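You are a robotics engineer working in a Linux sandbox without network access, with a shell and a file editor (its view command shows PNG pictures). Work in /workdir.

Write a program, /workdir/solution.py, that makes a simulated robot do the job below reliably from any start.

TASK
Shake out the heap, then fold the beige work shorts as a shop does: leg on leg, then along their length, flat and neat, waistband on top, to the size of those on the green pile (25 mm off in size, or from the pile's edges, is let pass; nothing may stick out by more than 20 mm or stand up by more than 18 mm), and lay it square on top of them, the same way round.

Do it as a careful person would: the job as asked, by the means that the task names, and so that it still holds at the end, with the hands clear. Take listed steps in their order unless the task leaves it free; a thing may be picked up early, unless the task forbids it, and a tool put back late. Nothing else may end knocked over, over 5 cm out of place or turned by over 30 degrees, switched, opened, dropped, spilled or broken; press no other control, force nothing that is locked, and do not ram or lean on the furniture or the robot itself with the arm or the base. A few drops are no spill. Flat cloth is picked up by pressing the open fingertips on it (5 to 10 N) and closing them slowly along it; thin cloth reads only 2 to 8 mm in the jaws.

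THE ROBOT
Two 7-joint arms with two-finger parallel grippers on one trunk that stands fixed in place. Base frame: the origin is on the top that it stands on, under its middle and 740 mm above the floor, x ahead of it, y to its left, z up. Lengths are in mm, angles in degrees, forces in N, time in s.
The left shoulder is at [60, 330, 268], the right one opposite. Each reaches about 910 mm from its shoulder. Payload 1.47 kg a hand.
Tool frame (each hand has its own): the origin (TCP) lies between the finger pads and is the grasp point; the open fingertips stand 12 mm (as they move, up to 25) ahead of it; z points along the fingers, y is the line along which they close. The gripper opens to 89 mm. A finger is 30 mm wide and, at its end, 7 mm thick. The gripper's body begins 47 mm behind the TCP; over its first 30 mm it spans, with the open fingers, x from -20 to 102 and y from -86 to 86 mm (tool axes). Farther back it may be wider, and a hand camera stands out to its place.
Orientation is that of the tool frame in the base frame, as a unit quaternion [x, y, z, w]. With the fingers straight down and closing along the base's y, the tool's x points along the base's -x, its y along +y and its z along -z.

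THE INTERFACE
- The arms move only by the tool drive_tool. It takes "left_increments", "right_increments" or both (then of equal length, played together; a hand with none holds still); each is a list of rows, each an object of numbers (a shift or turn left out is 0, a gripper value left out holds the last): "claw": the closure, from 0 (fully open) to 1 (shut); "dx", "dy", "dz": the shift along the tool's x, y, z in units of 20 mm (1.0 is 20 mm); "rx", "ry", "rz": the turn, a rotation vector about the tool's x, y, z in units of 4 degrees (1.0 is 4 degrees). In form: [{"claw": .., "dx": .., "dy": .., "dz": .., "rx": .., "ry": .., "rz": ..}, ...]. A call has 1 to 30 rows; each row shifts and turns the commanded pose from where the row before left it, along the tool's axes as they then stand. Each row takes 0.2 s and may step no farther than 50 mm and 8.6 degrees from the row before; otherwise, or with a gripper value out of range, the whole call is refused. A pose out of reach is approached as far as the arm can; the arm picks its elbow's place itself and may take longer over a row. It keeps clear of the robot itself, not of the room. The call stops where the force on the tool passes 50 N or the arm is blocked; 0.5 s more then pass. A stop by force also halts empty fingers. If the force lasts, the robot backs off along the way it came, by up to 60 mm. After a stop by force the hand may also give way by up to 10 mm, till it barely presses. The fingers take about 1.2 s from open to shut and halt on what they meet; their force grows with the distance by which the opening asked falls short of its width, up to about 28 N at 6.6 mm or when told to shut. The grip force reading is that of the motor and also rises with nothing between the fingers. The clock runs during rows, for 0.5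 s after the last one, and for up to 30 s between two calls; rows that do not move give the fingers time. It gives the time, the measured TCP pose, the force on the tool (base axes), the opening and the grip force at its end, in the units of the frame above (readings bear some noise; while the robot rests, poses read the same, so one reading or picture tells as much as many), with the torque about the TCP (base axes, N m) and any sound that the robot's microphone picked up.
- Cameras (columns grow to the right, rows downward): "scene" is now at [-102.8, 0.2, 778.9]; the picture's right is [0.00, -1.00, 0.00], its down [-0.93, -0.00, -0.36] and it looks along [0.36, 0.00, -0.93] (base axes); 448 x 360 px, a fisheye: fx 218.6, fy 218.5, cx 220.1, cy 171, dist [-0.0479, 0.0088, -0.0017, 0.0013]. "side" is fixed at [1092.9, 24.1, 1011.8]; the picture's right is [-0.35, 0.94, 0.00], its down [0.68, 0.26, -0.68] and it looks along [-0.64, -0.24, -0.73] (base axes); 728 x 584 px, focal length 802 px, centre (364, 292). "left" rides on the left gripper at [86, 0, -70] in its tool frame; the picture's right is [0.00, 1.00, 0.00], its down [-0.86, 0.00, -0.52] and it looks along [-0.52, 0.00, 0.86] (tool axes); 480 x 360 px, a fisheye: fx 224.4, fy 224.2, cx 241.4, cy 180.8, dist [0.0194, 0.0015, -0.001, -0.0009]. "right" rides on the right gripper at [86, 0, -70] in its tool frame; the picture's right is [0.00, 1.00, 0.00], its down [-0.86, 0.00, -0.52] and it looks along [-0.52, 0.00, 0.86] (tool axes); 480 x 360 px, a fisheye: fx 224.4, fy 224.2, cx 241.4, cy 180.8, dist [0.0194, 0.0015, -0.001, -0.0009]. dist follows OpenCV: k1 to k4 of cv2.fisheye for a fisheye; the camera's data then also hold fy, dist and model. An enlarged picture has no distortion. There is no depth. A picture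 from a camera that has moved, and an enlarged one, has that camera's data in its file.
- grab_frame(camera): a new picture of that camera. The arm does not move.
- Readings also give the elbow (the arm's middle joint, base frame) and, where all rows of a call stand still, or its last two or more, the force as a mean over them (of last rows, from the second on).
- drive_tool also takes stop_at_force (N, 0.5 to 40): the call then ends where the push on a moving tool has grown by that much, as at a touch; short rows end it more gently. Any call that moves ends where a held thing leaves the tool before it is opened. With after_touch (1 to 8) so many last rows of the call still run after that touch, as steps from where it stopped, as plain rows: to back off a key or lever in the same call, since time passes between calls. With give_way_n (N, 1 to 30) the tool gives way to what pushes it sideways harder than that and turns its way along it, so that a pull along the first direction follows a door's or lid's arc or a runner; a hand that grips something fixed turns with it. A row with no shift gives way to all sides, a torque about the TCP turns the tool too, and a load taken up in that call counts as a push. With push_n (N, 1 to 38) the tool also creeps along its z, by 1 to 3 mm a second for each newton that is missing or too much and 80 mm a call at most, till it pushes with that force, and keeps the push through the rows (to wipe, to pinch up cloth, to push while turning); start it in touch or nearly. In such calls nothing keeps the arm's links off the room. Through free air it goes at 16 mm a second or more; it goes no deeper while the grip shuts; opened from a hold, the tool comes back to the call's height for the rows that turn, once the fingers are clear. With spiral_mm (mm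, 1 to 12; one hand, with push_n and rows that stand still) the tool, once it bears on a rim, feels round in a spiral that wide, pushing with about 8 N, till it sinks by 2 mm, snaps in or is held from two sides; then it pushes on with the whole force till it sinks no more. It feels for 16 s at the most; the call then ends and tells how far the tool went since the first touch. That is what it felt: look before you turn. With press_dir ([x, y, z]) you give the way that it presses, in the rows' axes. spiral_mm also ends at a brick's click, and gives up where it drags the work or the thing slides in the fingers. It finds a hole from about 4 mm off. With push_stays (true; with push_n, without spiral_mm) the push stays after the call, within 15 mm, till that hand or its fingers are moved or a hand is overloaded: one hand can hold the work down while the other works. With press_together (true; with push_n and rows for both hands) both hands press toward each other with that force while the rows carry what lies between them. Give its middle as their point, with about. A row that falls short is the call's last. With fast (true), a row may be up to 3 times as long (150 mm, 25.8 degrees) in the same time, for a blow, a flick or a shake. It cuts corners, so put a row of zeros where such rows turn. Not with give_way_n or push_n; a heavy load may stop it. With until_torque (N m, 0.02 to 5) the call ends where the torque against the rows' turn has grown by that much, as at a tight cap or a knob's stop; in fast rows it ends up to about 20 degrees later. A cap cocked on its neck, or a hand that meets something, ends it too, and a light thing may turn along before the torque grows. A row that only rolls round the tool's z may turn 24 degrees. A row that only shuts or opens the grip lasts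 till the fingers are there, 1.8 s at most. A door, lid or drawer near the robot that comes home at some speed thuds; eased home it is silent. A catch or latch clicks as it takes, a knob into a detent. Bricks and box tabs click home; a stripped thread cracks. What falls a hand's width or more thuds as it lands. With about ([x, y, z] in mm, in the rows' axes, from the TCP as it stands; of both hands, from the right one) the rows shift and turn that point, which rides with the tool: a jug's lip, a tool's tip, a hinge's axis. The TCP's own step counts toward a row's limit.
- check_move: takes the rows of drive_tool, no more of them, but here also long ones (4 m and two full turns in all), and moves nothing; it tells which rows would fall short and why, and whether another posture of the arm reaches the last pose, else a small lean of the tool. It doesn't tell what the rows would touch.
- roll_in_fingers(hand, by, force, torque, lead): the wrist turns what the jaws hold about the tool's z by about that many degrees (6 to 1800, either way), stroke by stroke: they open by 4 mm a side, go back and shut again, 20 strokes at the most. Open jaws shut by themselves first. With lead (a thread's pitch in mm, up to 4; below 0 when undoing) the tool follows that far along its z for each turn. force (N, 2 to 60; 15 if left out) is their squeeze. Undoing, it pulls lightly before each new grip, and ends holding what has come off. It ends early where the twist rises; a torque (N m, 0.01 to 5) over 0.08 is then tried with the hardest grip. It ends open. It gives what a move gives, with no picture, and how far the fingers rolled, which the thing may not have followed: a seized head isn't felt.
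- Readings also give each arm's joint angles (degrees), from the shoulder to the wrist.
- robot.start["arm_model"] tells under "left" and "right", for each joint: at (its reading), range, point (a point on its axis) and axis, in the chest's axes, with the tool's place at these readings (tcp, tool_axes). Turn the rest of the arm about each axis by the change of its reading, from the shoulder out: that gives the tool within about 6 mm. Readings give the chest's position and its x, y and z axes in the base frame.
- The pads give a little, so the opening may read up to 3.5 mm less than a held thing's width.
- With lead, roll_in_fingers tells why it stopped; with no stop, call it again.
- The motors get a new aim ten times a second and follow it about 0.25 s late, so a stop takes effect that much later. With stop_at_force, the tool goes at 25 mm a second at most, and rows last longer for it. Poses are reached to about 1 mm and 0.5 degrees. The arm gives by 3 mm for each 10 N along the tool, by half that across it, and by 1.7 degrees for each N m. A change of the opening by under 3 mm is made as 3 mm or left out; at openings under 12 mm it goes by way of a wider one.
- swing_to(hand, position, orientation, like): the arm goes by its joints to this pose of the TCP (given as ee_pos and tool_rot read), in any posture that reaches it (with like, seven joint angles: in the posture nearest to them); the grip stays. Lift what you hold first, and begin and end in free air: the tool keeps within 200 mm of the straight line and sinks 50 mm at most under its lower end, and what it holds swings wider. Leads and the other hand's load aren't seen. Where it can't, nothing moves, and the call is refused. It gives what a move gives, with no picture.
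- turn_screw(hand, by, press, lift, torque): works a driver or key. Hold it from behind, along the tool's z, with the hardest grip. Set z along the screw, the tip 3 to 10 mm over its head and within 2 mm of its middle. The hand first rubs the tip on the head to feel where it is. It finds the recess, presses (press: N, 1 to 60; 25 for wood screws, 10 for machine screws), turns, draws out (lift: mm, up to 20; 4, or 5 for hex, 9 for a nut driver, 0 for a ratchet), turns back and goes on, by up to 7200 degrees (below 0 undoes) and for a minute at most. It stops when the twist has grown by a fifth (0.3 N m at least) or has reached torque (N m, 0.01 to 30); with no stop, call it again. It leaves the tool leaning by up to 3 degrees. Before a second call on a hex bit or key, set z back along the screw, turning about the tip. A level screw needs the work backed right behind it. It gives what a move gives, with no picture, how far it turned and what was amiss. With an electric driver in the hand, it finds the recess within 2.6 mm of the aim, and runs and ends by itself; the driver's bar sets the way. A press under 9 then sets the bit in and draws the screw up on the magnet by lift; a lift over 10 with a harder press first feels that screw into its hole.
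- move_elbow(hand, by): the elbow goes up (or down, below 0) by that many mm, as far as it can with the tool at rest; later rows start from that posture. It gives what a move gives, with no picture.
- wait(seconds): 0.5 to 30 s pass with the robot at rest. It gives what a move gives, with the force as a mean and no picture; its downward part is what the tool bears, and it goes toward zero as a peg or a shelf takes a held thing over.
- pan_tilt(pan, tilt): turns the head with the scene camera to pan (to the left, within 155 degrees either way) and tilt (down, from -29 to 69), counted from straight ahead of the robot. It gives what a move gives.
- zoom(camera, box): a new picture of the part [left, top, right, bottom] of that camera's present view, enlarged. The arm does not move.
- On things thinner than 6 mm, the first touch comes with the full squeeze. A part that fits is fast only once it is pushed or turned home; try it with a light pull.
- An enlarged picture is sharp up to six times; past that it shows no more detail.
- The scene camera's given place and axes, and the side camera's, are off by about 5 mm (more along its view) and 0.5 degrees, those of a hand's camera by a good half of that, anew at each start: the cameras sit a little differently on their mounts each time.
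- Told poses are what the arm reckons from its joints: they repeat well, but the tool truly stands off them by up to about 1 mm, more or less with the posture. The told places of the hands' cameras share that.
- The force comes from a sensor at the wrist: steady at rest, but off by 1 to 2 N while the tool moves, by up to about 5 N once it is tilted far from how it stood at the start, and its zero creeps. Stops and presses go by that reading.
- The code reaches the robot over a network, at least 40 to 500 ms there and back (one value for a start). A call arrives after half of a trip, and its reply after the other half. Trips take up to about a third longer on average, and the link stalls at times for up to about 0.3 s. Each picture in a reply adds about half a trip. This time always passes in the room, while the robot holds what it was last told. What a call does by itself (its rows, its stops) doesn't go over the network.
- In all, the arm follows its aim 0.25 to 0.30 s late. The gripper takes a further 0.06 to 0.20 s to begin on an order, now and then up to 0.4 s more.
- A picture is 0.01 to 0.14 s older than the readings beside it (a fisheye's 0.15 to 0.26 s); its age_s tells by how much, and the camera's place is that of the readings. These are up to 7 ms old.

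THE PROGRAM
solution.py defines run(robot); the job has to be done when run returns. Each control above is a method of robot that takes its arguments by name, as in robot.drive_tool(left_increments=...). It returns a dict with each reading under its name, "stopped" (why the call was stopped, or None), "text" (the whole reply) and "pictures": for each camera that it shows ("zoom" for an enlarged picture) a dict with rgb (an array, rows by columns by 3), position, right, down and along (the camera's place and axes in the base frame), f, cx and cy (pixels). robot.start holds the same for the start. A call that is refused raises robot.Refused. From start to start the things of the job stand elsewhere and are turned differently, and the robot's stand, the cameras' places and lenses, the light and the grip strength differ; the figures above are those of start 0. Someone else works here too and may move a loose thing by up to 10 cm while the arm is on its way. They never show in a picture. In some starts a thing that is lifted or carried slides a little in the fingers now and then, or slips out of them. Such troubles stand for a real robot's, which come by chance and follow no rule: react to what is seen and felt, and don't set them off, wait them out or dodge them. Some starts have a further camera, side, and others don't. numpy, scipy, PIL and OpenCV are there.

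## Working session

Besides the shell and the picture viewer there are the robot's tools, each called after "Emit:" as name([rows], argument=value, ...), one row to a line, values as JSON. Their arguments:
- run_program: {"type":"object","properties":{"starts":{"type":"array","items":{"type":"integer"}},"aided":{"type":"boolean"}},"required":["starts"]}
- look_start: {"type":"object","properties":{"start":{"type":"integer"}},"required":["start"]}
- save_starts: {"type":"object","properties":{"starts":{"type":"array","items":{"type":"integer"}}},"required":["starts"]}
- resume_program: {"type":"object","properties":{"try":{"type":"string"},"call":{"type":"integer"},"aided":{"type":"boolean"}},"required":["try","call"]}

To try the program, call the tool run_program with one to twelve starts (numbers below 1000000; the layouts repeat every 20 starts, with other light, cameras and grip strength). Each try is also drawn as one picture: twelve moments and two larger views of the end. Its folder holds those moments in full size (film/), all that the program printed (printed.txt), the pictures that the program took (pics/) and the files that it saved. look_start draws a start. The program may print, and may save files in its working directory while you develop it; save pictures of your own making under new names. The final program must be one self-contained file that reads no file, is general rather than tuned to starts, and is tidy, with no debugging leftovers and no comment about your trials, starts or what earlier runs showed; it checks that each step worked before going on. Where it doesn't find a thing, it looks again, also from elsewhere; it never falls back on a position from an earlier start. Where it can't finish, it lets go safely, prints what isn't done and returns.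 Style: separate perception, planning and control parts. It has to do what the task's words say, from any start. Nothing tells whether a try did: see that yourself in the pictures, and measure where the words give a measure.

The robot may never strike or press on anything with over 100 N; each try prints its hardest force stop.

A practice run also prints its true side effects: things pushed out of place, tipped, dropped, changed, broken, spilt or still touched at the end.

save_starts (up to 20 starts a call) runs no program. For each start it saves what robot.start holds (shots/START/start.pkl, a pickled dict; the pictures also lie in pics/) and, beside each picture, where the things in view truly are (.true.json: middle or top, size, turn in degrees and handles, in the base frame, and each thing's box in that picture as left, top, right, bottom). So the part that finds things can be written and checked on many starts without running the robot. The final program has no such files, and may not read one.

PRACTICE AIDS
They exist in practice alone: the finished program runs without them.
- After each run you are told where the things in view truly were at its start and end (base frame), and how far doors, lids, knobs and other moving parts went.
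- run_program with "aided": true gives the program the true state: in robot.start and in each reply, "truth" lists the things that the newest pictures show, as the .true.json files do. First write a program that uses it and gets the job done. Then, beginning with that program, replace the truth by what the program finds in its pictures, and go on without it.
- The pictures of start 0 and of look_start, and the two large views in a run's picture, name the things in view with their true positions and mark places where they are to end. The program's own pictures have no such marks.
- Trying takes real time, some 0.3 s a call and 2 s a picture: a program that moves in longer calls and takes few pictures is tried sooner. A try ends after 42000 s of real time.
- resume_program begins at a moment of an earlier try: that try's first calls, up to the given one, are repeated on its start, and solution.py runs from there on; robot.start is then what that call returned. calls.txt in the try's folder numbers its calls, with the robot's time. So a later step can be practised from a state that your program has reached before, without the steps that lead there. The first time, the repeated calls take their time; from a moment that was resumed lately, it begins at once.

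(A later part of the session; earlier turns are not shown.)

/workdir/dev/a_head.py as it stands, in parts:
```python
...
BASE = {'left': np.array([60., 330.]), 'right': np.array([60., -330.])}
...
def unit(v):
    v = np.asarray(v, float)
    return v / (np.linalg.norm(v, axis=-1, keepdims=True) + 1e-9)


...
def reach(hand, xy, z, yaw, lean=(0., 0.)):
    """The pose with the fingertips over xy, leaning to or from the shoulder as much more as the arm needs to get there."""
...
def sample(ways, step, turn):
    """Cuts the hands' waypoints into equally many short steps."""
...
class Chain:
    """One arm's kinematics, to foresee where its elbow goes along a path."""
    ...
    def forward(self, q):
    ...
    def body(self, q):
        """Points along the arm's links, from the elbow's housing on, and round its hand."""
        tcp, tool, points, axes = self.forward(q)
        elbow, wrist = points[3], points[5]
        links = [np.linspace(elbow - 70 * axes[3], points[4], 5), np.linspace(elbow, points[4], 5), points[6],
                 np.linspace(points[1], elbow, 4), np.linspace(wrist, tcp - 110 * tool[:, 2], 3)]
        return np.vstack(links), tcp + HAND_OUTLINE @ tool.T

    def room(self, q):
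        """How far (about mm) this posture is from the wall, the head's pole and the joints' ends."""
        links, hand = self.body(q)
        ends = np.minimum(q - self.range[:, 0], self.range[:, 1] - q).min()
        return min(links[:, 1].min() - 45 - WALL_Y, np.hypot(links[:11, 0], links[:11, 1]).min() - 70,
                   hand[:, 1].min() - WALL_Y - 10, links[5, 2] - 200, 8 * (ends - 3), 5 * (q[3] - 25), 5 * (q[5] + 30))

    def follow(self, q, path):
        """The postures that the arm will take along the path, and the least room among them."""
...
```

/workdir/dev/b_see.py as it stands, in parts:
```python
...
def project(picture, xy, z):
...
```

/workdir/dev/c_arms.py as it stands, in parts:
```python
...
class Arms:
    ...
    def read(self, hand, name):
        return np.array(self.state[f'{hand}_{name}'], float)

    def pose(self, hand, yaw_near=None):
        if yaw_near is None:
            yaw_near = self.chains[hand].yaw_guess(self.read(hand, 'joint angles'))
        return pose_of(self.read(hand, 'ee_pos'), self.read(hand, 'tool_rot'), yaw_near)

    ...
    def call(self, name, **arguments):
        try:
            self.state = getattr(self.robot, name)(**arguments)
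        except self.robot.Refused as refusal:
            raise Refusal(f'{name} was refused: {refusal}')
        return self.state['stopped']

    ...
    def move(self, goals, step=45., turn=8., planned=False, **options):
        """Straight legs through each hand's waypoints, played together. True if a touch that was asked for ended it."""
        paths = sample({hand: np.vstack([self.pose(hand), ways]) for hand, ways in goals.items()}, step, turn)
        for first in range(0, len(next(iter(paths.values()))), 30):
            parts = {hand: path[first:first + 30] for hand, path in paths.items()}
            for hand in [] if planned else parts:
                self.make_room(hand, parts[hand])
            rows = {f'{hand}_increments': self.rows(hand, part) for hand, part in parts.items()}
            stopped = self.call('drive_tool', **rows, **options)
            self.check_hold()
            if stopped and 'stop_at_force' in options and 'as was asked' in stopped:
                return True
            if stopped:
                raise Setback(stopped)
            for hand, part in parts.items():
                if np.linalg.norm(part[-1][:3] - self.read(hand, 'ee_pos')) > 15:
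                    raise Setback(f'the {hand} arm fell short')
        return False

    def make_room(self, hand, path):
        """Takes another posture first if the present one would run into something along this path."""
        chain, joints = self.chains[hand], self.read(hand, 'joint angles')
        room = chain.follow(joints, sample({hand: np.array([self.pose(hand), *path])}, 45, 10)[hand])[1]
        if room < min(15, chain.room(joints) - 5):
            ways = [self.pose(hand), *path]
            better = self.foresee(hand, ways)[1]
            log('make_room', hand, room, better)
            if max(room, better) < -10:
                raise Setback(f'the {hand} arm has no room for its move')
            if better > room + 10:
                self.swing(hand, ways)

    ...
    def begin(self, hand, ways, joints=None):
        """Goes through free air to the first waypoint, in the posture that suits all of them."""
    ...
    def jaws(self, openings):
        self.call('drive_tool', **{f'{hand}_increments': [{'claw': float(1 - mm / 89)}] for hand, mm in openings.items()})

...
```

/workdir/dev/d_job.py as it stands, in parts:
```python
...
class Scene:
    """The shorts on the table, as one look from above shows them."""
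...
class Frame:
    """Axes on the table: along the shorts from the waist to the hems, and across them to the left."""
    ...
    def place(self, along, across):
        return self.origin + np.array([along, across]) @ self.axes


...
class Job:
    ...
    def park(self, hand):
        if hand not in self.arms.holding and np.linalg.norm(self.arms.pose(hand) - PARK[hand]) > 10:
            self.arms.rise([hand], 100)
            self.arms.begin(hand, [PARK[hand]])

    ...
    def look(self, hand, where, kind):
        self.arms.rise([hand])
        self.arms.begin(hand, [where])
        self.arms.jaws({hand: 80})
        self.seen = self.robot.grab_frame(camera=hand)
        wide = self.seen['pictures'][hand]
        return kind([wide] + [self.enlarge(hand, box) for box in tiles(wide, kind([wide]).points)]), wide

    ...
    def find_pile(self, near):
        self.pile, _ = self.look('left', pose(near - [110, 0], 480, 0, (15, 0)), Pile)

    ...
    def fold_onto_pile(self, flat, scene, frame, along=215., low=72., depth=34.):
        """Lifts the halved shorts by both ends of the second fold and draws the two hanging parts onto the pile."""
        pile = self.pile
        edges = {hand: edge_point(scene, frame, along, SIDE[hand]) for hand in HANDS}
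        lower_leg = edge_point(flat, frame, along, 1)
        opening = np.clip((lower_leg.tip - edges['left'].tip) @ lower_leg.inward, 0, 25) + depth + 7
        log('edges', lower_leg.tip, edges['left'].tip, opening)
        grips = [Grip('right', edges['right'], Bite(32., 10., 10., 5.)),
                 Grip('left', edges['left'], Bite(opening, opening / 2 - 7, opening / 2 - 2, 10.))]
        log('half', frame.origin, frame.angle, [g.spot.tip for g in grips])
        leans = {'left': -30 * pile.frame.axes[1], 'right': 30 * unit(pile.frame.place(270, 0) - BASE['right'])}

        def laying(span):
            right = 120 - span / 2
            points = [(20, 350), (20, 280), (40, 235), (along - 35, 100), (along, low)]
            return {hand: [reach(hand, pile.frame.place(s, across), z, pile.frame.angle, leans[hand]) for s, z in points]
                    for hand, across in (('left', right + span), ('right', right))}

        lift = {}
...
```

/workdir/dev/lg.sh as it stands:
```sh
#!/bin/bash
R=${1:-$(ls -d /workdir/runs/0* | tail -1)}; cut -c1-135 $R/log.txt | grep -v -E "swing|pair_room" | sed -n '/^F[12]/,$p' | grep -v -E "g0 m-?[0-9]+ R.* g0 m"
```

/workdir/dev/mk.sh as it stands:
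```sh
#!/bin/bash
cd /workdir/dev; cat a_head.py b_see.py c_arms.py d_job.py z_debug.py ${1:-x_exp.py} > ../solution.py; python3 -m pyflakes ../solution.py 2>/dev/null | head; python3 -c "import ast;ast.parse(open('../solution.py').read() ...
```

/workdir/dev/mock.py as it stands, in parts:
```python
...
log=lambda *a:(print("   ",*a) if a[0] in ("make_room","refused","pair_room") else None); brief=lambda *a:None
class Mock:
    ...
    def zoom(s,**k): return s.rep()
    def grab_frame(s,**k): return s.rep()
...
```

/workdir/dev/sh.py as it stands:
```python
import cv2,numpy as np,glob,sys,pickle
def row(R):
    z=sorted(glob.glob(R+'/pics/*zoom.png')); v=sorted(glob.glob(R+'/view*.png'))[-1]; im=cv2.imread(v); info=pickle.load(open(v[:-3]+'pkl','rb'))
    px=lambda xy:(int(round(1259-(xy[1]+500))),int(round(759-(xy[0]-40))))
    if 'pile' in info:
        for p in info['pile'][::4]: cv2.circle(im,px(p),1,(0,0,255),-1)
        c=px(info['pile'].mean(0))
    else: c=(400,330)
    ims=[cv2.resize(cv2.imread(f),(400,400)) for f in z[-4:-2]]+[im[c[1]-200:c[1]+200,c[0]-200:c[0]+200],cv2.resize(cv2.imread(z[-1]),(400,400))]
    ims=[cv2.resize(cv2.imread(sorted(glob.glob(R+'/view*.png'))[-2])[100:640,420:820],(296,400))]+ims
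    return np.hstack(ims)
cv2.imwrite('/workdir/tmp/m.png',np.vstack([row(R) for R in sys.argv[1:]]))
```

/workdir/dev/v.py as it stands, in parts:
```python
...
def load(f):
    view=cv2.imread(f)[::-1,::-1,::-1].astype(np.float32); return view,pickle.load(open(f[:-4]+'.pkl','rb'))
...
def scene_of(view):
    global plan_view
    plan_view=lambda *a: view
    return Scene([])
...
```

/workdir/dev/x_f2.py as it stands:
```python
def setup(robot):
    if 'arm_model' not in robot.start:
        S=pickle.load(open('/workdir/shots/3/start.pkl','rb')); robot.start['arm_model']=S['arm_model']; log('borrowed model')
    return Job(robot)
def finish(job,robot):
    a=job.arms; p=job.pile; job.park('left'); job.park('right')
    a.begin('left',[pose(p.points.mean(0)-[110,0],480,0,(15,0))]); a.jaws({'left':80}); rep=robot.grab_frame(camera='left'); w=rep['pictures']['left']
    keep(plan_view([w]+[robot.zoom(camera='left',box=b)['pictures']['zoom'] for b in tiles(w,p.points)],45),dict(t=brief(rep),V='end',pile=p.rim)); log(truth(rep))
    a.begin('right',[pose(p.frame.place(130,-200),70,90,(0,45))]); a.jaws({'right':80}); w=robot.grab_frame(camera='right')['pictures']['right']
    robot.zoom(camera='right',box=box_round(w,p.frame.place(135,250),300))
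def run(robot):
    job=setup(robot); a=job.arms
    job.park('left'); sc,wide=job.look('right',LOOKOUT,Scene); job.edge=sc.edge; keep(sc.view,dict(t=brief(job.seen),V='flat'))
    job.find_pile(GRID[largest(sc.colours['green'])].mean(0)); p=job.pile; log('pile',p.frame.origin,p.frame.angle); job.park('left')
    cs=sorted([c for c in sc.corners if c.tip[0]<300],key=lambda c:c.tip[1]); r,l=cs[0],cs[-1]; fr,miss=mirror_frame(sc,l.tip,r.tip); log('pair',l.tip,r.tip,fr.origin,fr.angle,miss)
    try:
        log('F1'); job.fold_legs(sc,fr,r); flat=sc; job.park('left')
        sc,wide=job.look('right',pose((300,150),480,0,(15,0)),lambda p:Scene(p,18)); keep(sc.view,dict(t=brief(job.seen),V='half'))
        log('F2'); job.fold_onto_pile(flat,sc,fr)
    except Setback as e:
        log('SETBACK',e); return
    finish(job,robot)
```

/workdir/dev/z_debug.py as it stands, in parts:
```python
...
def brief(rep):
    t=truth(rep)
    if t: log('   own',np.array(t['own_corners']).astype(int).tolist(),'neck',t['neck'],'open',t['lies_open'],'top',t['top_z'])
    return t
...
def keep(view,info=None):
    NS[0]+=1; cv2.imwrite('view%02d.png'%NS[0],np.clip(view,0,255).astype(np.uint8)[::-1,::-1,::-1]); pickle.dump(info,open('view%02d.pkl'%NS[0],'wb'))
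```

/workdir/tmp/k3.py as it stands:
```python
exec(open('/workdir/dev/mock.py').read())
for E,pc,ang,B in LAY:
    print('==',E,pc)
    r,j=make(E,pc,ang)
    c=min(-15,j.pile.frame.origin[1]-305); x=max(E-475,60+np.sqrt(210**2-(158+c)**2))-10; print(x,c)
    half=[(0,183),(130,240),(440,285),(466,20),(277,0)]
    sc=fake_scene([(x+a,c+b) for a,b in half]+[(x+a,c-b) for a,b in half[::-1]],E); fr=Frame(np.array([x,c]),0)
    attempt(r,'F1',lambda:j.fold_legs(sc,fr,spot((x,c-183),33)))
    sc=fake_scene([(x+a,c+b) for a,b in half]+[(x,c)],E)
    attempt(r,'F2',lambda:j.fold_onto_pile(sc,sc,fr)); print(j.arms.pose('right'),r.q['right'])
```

View /workdir/tmp/m.png

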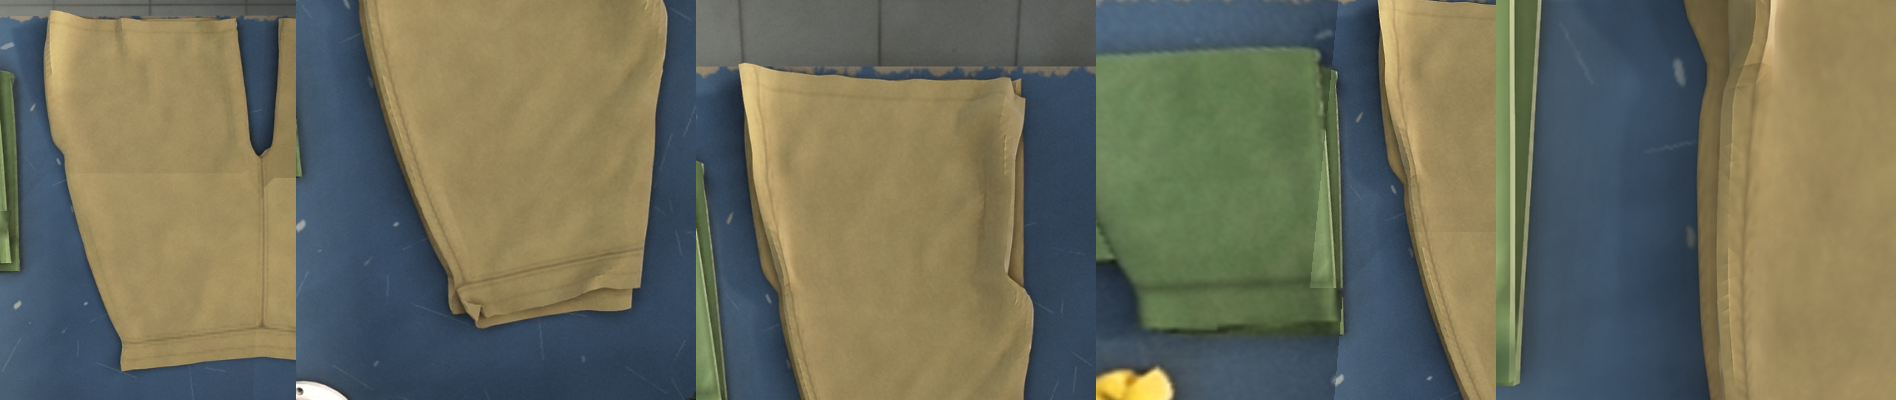

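```bash
cd /workdir; sed -n '/^F2/,$p' runs/027_start10/log.txt | sed -E 's/F\[[^]]*\]//g' | cut -c1-230; grep -n "" runs/027_start10/calls.txt | sed -n '112,140p' | awk '{printf "%s %s %s | ",$1,$2,$4}'
```

```text
F2
edges [415.8 238.7] [415.8 240.1] 42.335534354345576
half [200.2 -10.6] -0.15567465202005337 [array([415.2, -11.7]), array([415.8, 240.1])]
pair_room [70.  19.4 21.3] {'left': array([  7. , -20.6,  -0. , 146.9,  12.1,  50.7,  13.2]), 'right': array([123.3,  22.2, -88.9, 123.2,  31.4,  57.1,  23.2])}
t=241.2 r=312 swing L[330, 470, 400, 0, 0, 0]  w40.6 g0 m148 R[415, -17, 180, -6, 1, 5]  w79.2 g0 m105  | [-28, -32, 0, 118, 0, 94, -27] [124, 21, -89, 123, 30, 56, 24] gap 310
t=243.2 r=314 swing L[412, 256, 180, 14, 2, -10]  w40.6 g0 m196 R[415, -17, 180, -6, 1, 5]  w79.2 g0 m105  | [7, -20, 0, 147, 12, 51, 13] [124, 21, -89, 123, 30, 56, 24] gap 105
t=245.1 r=316 drive L[412, 256, 180, 14, 2, -10]  w70.6 g0 m196 R[415, -17, 180, -6, 1, 5]  w70.6 g0 m105  | [7, -21, 0, 147, 12, 51, 13] [124, 21, -89, 123, 30, 56, 24] gap 105
confirm right [415.2 -11.7] [ 0.3 -3.3]
confirm left [415.8 240.1] [ 0.8 -2.6]
t=250.4 r=323 drive L[412, 256, 180, 14, 2, -10]  w42.5 g0 m196 R[415, -17, 180, -6, 1, 5]  w32.4 g0 m105  | [7, -20, 0, 147, 12, 51, 13] [124, 21, -89, 123, 30, 56, 24] gap 105
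t=252.3 r=327 drive L[417, 230, 40, 13, 2, -10]  w42.5 g0 m199 R[416, -8, 40, -6, 0, 5]  w32.4 g0 m90  | [11, 2, 3, 152, 24, 22, 6] [98, 34, -58, 126, 51, 42, 11] gap 71
t=256.9 r=382 drive L[424, 209, 30, 14, 2, -10]  w5.5 g17 m199 R[419, 2, 28, -6, 0, 5]  w10.1 g22 m84  | [13, 6, 4, 150, 24, 20, 8] [96, 36, -55, 124, 52, 42, 11] gap 42
t=258.7 r=410 drive L[424, 209, 35, 14, 2, -10]  w3.9 g25 m197 R[417, 2, 33, -6, 0, 5]  w9.4 g21 m86  | [13, 5, 4, 150, 24, 21, 9] [96, 35, -55, 124, 51, 42, 12] gap 41
t=261.8 r=443 drive L[426, 219, 294, 0, 1, -27]  w3.9 g26 m203 R[418, -1, 290, 0, 17, 20]  w8.6 g19 m105 stopped in row 12 (right hand): the arm was blocked; the commanded pose is now the measured one | [8, -22, -5, 132, 27, 70, -
SETBACK stopped in row 12 (right hand): the arm was blocked; the commanded pose is now the measured one
112:112 191.2 zoom | 113:113 193.7 drive_tool | 114:114 195.6 drive_tool | 115:115 205.4 drive_tool | 116:116 206.5 drive_tool | 117:117 208.3 drive_tool | 118:118 209.8 drive_tool | 119:119 216.8 drive_tool | 120:120 218.6 drive_tool | 121:121 220.5 drive_tool | 122:122 224.2 swing_to | 123:123 226.6 drive_tool | 124:124 230.2 swing_to | 125:125 232.8 drive_tool | 126:126 233.2 grab_frame | 127:127 234.3 zoom | 128:128 234.9 zoom | 129:129 241.2 swing_to | 130:130 243.2 swing_to | 131:131 245.1 drive_tool | 132:132 245.5 grab_frame | 133:133 246.1 zoom | 134:134 247.2 grab_frame | 135:135 247.8 zoom | 136:136 250.4 drive_tool | 137:137 252.3 drive_tool | 138:138 256.9 drive_tool | 139:139 258.7 drive_tool | 140:140 261.8 drive_tool | 
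```

```bash
cd /workdir; grep "t=261.8" runs/027_start10/log.txt | sed 's/.*|//'; python3 - <<'E'
exec(open('/workdir/dev/mock.py').read())
c=Chain('right',S)
import re
l=[l for l in open('/workdir/runs/027_start10/log.txt') if l.startswith('t=261.8')][0]
q=np.array(eval(re.findall(r'\[[^\]]*\]',l.split('|')[1])[1]),float)
t,R,P,A=c.forward(q); print(q,P,c.body(q)[0],c.room(q))
q0=np.array([96,35,-55,124,51,42,12.])
path=sample({'right':np.array([pose((417,2),33,-6,(0,5)),reach('right',(425,-6),100,0,(9,11)),reach('right',(425,-6),350,0,(19,22))])},30,8)['right']
for k in c.follow(q0,path)[0]: print(k,c.forward(k)[0],c.forward(k)[2][3],round(c.room(k)))
E
ls runs/027_start10/film
```

```text
 [8, -22, -5, 132, 27, 70, -6] [158, 31, -124, 131, 44, 48, 11] gap 97
[ 158.   31. -124.  131.   44.   48.   11.] [[  60. -330.  268.]
 [  60. -330.  268.]
 [ -80. -274.  519.]
 [ -40. -243.  534.]
 [ 273.  -92.  481.]
 [ 273.  -92.  481.]
 [ 371.  -50.  420.]] [[  -9. -297.  564.]
 [  62. -246.  543.]
 [ 132. -195.  523.]
 [ 202. -144.  502.]
 [ 273.  -92.  481.]
 [ -40. -243.  534.]
 [  38. -205.  521.]
 [ 116. -167.  508.]
 [ 194. -130.  494.]
 [ 273.  -92.  481.]
 [ 371.  -50.  420.]
 [  60. -330.  268.]
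 [  27. -301.  357.]
 [  -7. -272.  446.]
 [ -40. -243.  534.]
 [ 273.  -92.  481.]
 [ 328.  -65.  433.]
 [ 383.  -37.  384.]] 104.90000000000003
[ 96.  35. -55. 124.  51.  42.  12.] [417.   5.  34.] [  83. -134.  491.] 87
[100.  30. -59. 128.  49.  38.  10.] [418.  -2.  55.] [  75. -154.  508.] 101
[105.  25. -63. 132.  47.  34.   9.] [420.  -7.  78.] [  68. -176.  523.] 105
[112.  20. -69. 135.  43.  30.   9.] [421. -11. 100.] [  63. -202.  537.] 105
[122.  16. -81. 136.  36.  30.  14.] [421. -11. 128.] [  58. -229.  548.] 105
[138.  14. -97. 137.  32.  31.  17.] [420. -12. 156.] [  48. -249.  554.] 105
[ 149.   17. -109.  136.   34.   34.   16.] [420. -12. 183.] [  27. -252.  553.] 105
[ 154.   21. -116.  135.   38.   39.   13.] [419. -13. 211.] [   5. -251.  550.] 105
[ 157.   25. -121.  134.   39.   42.   12.] [419. -13. 239.] [ -13. -250.  545.] 105
[ 159.   28. -125.  133.   41.   46.   11.] [418. -14. 267.] [ -27. -251.  541.] 102
[ 161.   30. -128.  131.   41.   49.   11.] [418. -14. 294.] [ -38. -252.  538.] 90
[ 162.   32. -131.  129.   41.   52.   11.] [418. -15. 322.] [ -47. -253.  535.] 83
[ 162.   33. -134.  127.   42.   55.   11.] [417. -15. 350.] [ -53. -254.  533.] 77
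00_164s.png
01_174s.png
02_174s.png
03_186s.png
04_205s.png
05_217s.png
06_217s.png
07_230s.png
08_243s.png
09_257s.png
10_257s.png
11_262s.png
```

View /workdir/runs/027_start10/film.png

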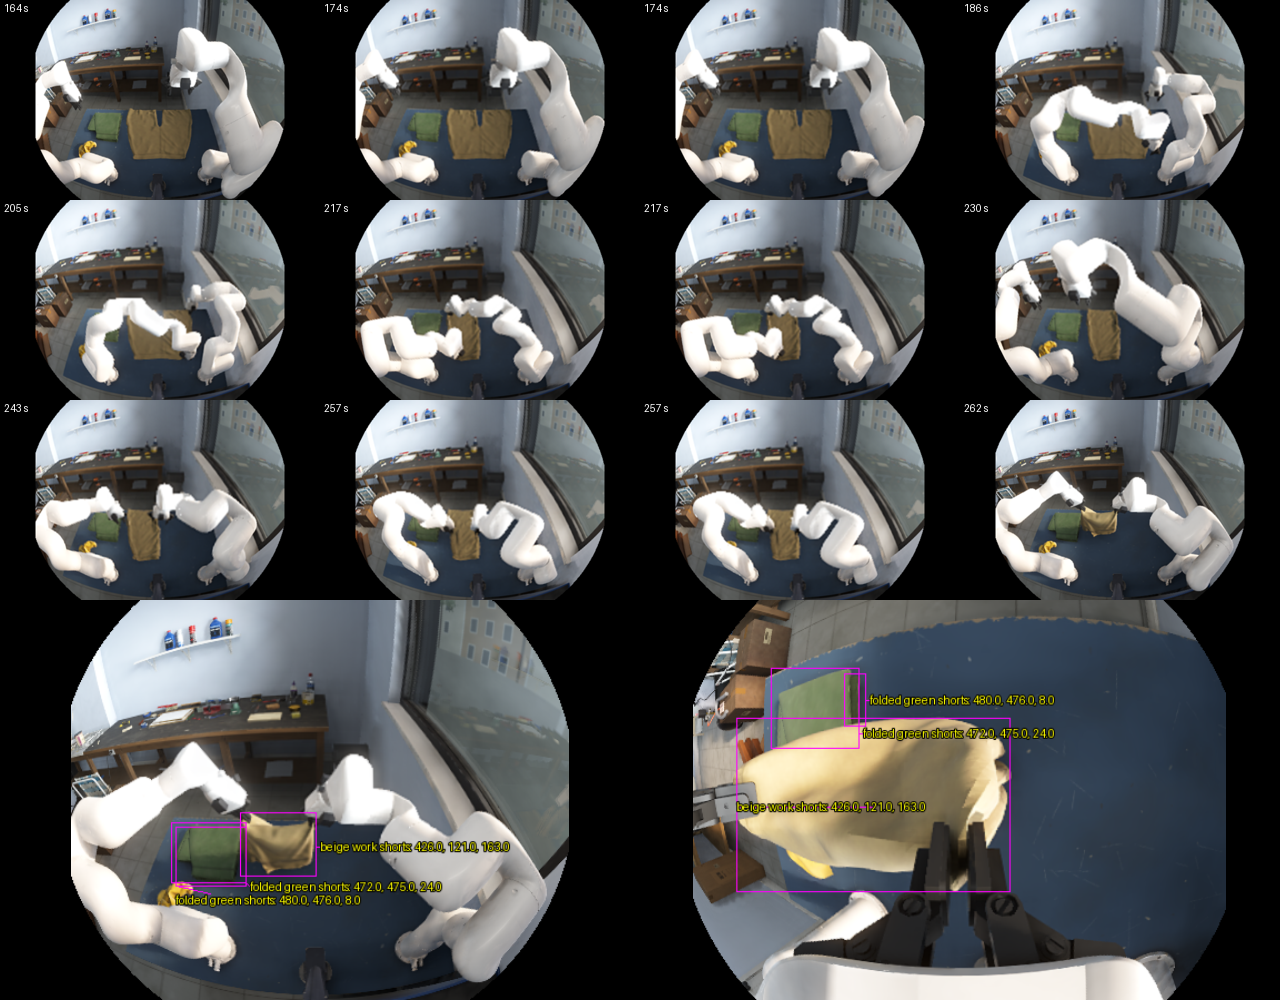

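```bash
cd /workdir; python3 - <<'E'
exec(open('/workdir/dev/mock.py').read())
c=Chain('right',S); print(c.forward(np.array([0,0,0,90,0,90,0.]))[3])
s=open('dev/a_head.py').read()
s=s.replace("np.linspace(wrist, tcp - 110 * tool[:, 2], 3)]","np.linspace(wrist, tcp - 110 * tool[:, 2], 3), points[1] + 125 * axes[1]]")
open('dev/a_head.py','w').write(s)
s=open('dev/c_arms.py').read()
s=s.replace('''            for hand in [] if planned else parts:
                self.make_room(hand, parts[hand])''','''            for hand, part in parts.items():
                self.make_room(hand, part, 2 if planned else 15)''')
s=s.replace("def make_room(self, hand, path):","def make_room(self, hand, path, wanted):").replace("room < min(15, chain","room < min(wanted, chain")
open('dev/c_arms.py','w').write(s)
s=open('dev/d_job.py').read()
s=s.replace("'right': 30 * unit(pile.frame.place(270, 0) - BASE['right'])}","'right': 6 * pile.frame.axes[1]}").replace("{'left': -30 * pile.frame.axes[1]","{'left': -25 * pile.frame.axes[1]")
open('dev/d_job.py','w').write(s)
s=open('dev/x_f2.py').read()
i=s.index("def run(robot)")
open('dev/x_f1.py','w').write(s)
s=s[:i]+'''def run(robot):
    job=setup(robot); a=job.arms
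    flat=pickle.load(open('/workdir/tmp/flat10.pkl','rb')); fr=Frame(np.array([200.2,-10.6]),-.15)
    class F: rim=flat
    job.find_pile(np.array([470.,450])); p=job.pile; log('pile',p.frame.origin,p.frame.angle); job.park('left')
    try:
        sc,wide=job.look('right',pose((300,150),480,0,(15,0)),lambda p:Scene(p,18)); job.edge=sc.edge; keep(sc.view,dict(t=brief(job.seen),V='half'))
        log('F2'); job.fold_onto_pile(F,sc,fr)
    except Setback as e:
        log('SETBACK',e); return
    finish(job,robot)
'''
open('dev/x_f2.py','w').write(s)
E
python3 - <<'E'
exec(open('/workdir/dev/v.py').read().split("if __name__")[0])
pickle.dump(scene_of(load('/workdir/runs/027_start10/view01.png')[0]).rim,open('/workdir/tmp/flat10.pkl','wb'))
E
python3 tmp/k3.py; dev/mk.sh x_f2.py
```

```text
[[ 0.  0.  1.]
 [-0.  1.  0.]
 [-0.  0.  1.]
 [-0.  1.  0.]
 [ 1.  0.  0.]
 [-0.  1. -0.]
 [ 0. -0. -1.]]
== 576 (366, 461)
203.78881623837282 -15
    pair_room [70. 70. 32.] {'left': array([ 35.,  22.,  44., 104., -17.,  61.,  28.]), 'right': array([ 53.,  10., -48., 117.,   9.,  57.,   8.])}
F1 L 78 R 80 gap 70 miss 0
    pair_room [70. 70.  4.] {'left': array([ 28., -20., -20., 146.,   3.,  51.,  15.]), 'right': array([ 39.,   2.,  -0., 124.,   5.,  51.,  36.])}
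F2 L 133 R 86 gap 40 miss 0
[434. 288. 220.  -0.   8.  13.] [54. 42.  9. 63. -7. 60. 62.]
== 677 (486, 466)
204.92457601494414 -16.23125962826009
    pair_room [70. 70. 27.] {'left': array([ 35.,  22.,  44., 103., -17.,  62.,  28.]), 'right': array([ 22.,  22., -21.,  97.,   9.,  62.,   7.])}
F1 L 79 R 76 gap 62 miss 0
    pair_room [70. 70.  4.] {'left': array([  7., -19.,   0., 145.,  12.,  51.,   8.]), 'right': array([ 39.,   2.,  -0., 124.,   5.,  51.,  36.])}
F2 L 135 R 87 gap 40 miss 0
[544. 272. 220.   8.  17.  21.] [49. 45.  3. 64. -3. 45. 45.]
== 670 (474, 388)
238.09873201225594 -64.62512642374543
    pair_room [70. 34. 21.] {'left': array([ 48.,  31.,  31.,  87., -17.,  66.,  25.]), 'right': array([-0., 24., -0., 94.,  0., 63.,  8.])}
F1 L 84 R 34 gap 56 miss 0
    pair_room [70. 70.  4.] {'left': array([ 49., -13., -34., 138.,   3.,  49.,  22.]), 'right': array([ 32.,   2.,  -0., 124.,   5.,  52.,  29.])}
F2 L 139 R 73 gap 40 miss 0
[528. 214. 220.  -5.   9.  11.] [45. 42.  7. 63. -6. 61. 57.]
== 580 (372, 500)
203.78881623837282 -15
    pair_room [70. 70. 32.] {'left': array([ 35.,  22.,  44., 104., -17.,  61.,  28.]), 'right': array([ 50.,  11., -46., 116.,   9.,  57.,   8.])}
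F1 L 78 R 80 gap 70 miss 0
    pair_room [70. 70.  4.] {'left': array([ 28., -20., -20., 146.,   3.,  51.,  15.]), 'right': array([ 39.,   2.,  -0., 124.,   5.,  51.,  36.])}
F2 L 133 R 87 gap 40 miss 0
[442. 315. 220.   5.  11.  18.] [55. 44.  8. 63. -7. 53. 58.]
```

Emit:
resume_program(try="027_start10", call=124, aided=true)

```text
start 10: the program ran to its end; ended at 303 s after 40 calls; force stops 0; side effects: none; picture: runs/028_start10/film.png
truly, at the start (base frame, mm): beige work shorts middle [449.0, -259.0, 30.0], its own corners (two of the hem, then the upper outer ends) [[498.0, -248.0, 1.0], [453.0, -146.0, 1.0], [337.0, -169.0, 4.0], [366.0, -310.0, 3.0]], the middle of its top edge [398.0, -192.0, 1.0], 19% lying open
truly, at the end (base frame, mm): beige work shorts middle [470.0, 443.0, 43.0], its own corners (two of the hem, then the upper outer ends) [[403.0, 590.0, 34.0], [361.0, 589.0, 30.0], [324.0, 496.0, 41.0], [332.0, 464.0, 50.0]], the middle of its top edge [353.0, 321.0, 37.0], 30% lying open; folded green shorts middle [480.0, 476.0, 8.0], turned 90.0 degrees; folded green shorts middle [472.0, 475.0, 24.0], turned 93.0 degrees
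```

```bash
cd /workdir; dev/lg.sh; python3 dev/sh.py $(ls -d runs/0* | tail -1)
```

```text
F2
edges [415.9 238.7] [415.9 240.5] 42.662893255690456
half [200.2 -10.6] -0.15 [array([415.2, -11.5]), array([415.9, 240.5])]
confirm right [415.2 -11.5] [-0.2 -3.4]
confirm left [415.9 240.5] [ 0.5 -2.8]
t=262.4 r=338 drive L[426, 208, 28, 14, 3, -10] F[0.4 2.1 8.4] w6.2 g18 m199 R[418, 4, 29, -6, 0, 5] F[-0.8 -1.6  7.9] w6.6 g15 m105  |
t=264.2 r=361 drive L[423, 209, 32, 14, 2, -10] F[0.8 0.5 0. ] w5.9 g18 m198 R[417, 4, 34, -6, 1, 5] F[0.2 0.7 2.3] w3.9 g26 m105  | [1
t=267.6 r=398 drive L[426, 218, 351, 0, 1, -25] F[ 0.5 -0.4 -0.9] w5.9 g18 m204 R[426, 5, 348, 0, 0, 6] F[ 0.2  0.1 -1.4] w3.5 g26 m86 
t=269.4 r=417 drive L[426, 228, 350, 0, 0, -25] F[ 0.4 -1.5 -1.2] w5.9 g17 m204 R[425, 6, 348, 0, 0, 6] F[-0.1  1.5 -1.4] w3.5 g26 m86 
   own [[478, 272, 125], [440, 269, 108], [377, 188, 141], [362, 154, 162]] neck [384.0, 10.0, 161.0] open 0.14 top 356.0
t=273.6 r=460 drive L[351, 547, 351, 1, 0, -25] F[ 0.7 -0.1 -0.8] w5.9 g18 m253 R[352, 322, 350, 1, 7, 23] F[ 0.  0. -1.] w3.5 g26 m105
t=277.8 r=516 drive L[546, 551, 72, 1, 1, -25] F[0.1 0.2 0.5] w5.9 g17 m275 R[543, 322, 73, 1, 18, 30] F[-0.6  0.2  0.7] w3.5 g26 m105 
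   own [[404, 591, 34], [360, 590, 33], [324, 496, 42], [332, 464, 51]] neck [353.0, 321.0, 38.0] open 0.3 top 80.0
t=282.2 r=571 drive L[546, 580, 135, 1, 0, -25] F[ 0.6  0.4 -0.2] w40.2 g0 m284 R[522, 287, 130, 1, 18, 30] F[ 0.7 -0.3  0.1] w39.8 g0 
   own [[403, 590, 34], [361, 589, 30], [324, 496, 41], [332, 464, 50]] neck [353.0, 321.0, 37.0] open 0.3 top 76.0
{'name': 'beige work shorts', 'centre': [470.0, 443.0, 43.0], 'corners': [[591.0, 323.0, 44.0], [574.0, 586.0, 47.0], [361.0, 589.0, 30
```

View /workdir/tmp/m.png

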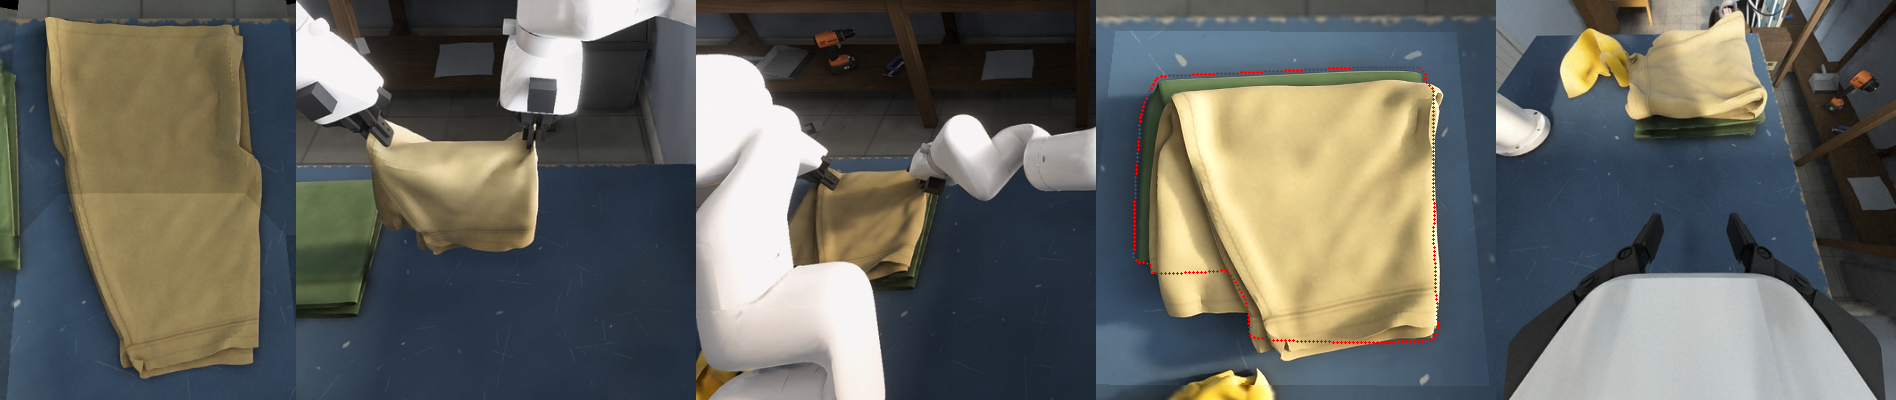

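```bash
cd /workdir; cat > dev/x_p.py <<'E'
def setup(robot):
    if 'arm_model' not in robot.start:
        S=pickle.load(open('/workdir/shots/3/start.pkl','rb')); robot.start['arm_model']=S['arm_model']; log('borrowed model')
    return Job(robot)
def side(job,robot,F):
    a=job.arms
    a.begin('right',[pose(F.place(135,-170),45,-90+180,(0,50))]) if 0 else None
    a.begin('right',[pose(F.place(135,-150),110,90,(0,80))]); a.jaws({'right':85}); rep=robot.grab_frame(camera='right'); brief(rep); w=rep['pictures']['right']
    uv=np.vstack([project(w,np.array([F.place(s,c) for s in (-20,290) for c in (0,290)]),z) for z in (0,90)])
    robot.zoom(camera='right',box=np.r_[np.maximum(uv.min(0),0),np.minimum(uv.max(0),[480,360])].astype(int).tolist())
def press(job,robot,h,xy,f,yaw=0):
    a=job.arms
    a.move({h:[reach(h,xy,125,yaw)]}); a.move({h:[reach(h,xy,95,yaw)]})
    a.call('drive_tool',push_n=f,**{h+'_increments':[{'claw':1.}]*10})
    a.move({h:[reach(h,xy,125,yaw)]}); brief(robot.grab_frame(camera=h))
def run(robot):
    job=setup(robot); a=job.arms; F=Frame(np.array([333.5,313.5]),1.)
    job.park('left'); side(job,robot,F); job.park('right')
    a.begin('left',[reach('left',F.place(230,30),160,0)]); a.jaws({'left':0})
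    for s,c in ((240,20),(240,80),(240,140),(235,200),(230,245)): log('press',s,c); press(job,robot,'left',F.place(s,c),25)
    job.park('left'); side(job,robot,F)
E
dev/mk.sh x_p.py; tail -9 runs/028_start10/calls.txt
```

```text
156 290.2 s swing_to
157 291.8 s swing_to
158 293.8 s drive_tool
159 294.2 s grab_frame
160 294.9 s zoom
161 300.0 s swing_to
162 301.8 s drive_tool
163 302.2 s grab_frame
164 302.9 s zoom
```

```bash
cd /workdir; sed -i "/if 0 else None/d; s/pose(F.place(135,-150),110,90,(0,80))/pose(F.place(200,-130),105,10,(15,80))/" dev/x_p.py; dev/mk.sh x_p.py
```

```text
(no output)
```

Emit:
resume_program(try="028_start10", call=160, aided=true)

```text
start 10: the program crashed; ended at 317 s after 12 calls; force stops 0; side effects: none; picture: runs/029_start10/film.png
truly, at the start (base frame, mm): beige work shorts middle [449.0, -259.0, 30.0], its own corners (two of the hem, then the upper outer ends) [[498.0, -248.0, 1.0], [453.0, -146.0, 1.0], [337.0, -169.0, 4.0], [366.0, -310.0, 3.0]], the middle of its top edge [398.0, -192.0, 1.0], 19% lying open
truly, at the end (base frame, mm): beige work shorts middle [470.0, 434.0, 43.0], its own corners (two of the hem, then the upper outer ends) [[410.0, 590.0, 34.0], [374.0, 596.0, 39.0], [325.0, 493.0, 33.0], [340.0, 465.0, 51.0]], the middle of its top edge [349.0, 314.0, 38.0], 30% lying open; folded green shorts middle [472.0, 475.0, 24.0], turned 93.0 degrees; folded green shorts middle [480.0, 476.0, 8.0], turned 90.0 degrees; duster middle [216.0, 554.0, 19.0], its own corners [[298.0, 500.0, 4.0], [230.0, 561.0, 1.0], [246.0, 602.0, 25.0], [134.0, 445.0, 2.0]], 28% lying open
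Traceback (most recent call last):
  File "solution.py", line 868, in run
    for s,c in ((240,20),(240,80),(240,140),(235,200),(230,245)): log('press',s,c); press(job,robot,'left',F.place(s,c),25)
                                                                                    ~~~~~^^^^^^^^^^^^^^^^^^^^^^^^^^^^^^^^^^
  File "solution.py", line 863, in press
    a.move({h:[reach(h,xy,125,yaw)]}); brief(robot.grab_frame(camera=h))
    ~~~~~~^^^^^^^^^^^^^^^^^^^^^^^^^^^
  File "solution.py", line 420, in move
    raise Setback(f'the {hand} arm fell short')
<run_path>.Setback: the left arm fell short
```

```bash
cd /workdir; R=$(ls -d runs/0* | tail -1); grep -E "own|press|F\[[^]]* [0-9][0-9]\." $R/log.txt | cut -c1-130; python3 - <<E
import cv2,numpy as np,glob
z=sorted(glob.glob('$R/pics/*zoom.png'))[-2:]
ims=[cv2.imread(f) for f in z]; print([i.shape for i in ims])
cv2.imwrite('tmp/m.png',np.vstack([cv2.resize(i,(1100,int(1100*i.shape[0]/i.shape[1]))) for i in ims]))
E
```

```text
   own [[409, 590, 34], [374, 596, 39], [325, 493, 33], [339, 466, 51]] neck [349.0, 315.0, 38.0] open 0.3 top 75.0
press 240 20
t=315.7 r=439 drive L[576, 339, 62, 0, 0, 0] F[-5.3  0.2 24.1] w0.0 g21 m273 R[250, -335, 850, 0, 70, 0] F[ 1.3 -1.1  0.4] w84.6 g
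[(480, 480, 3), (480, 480, 3)]
```

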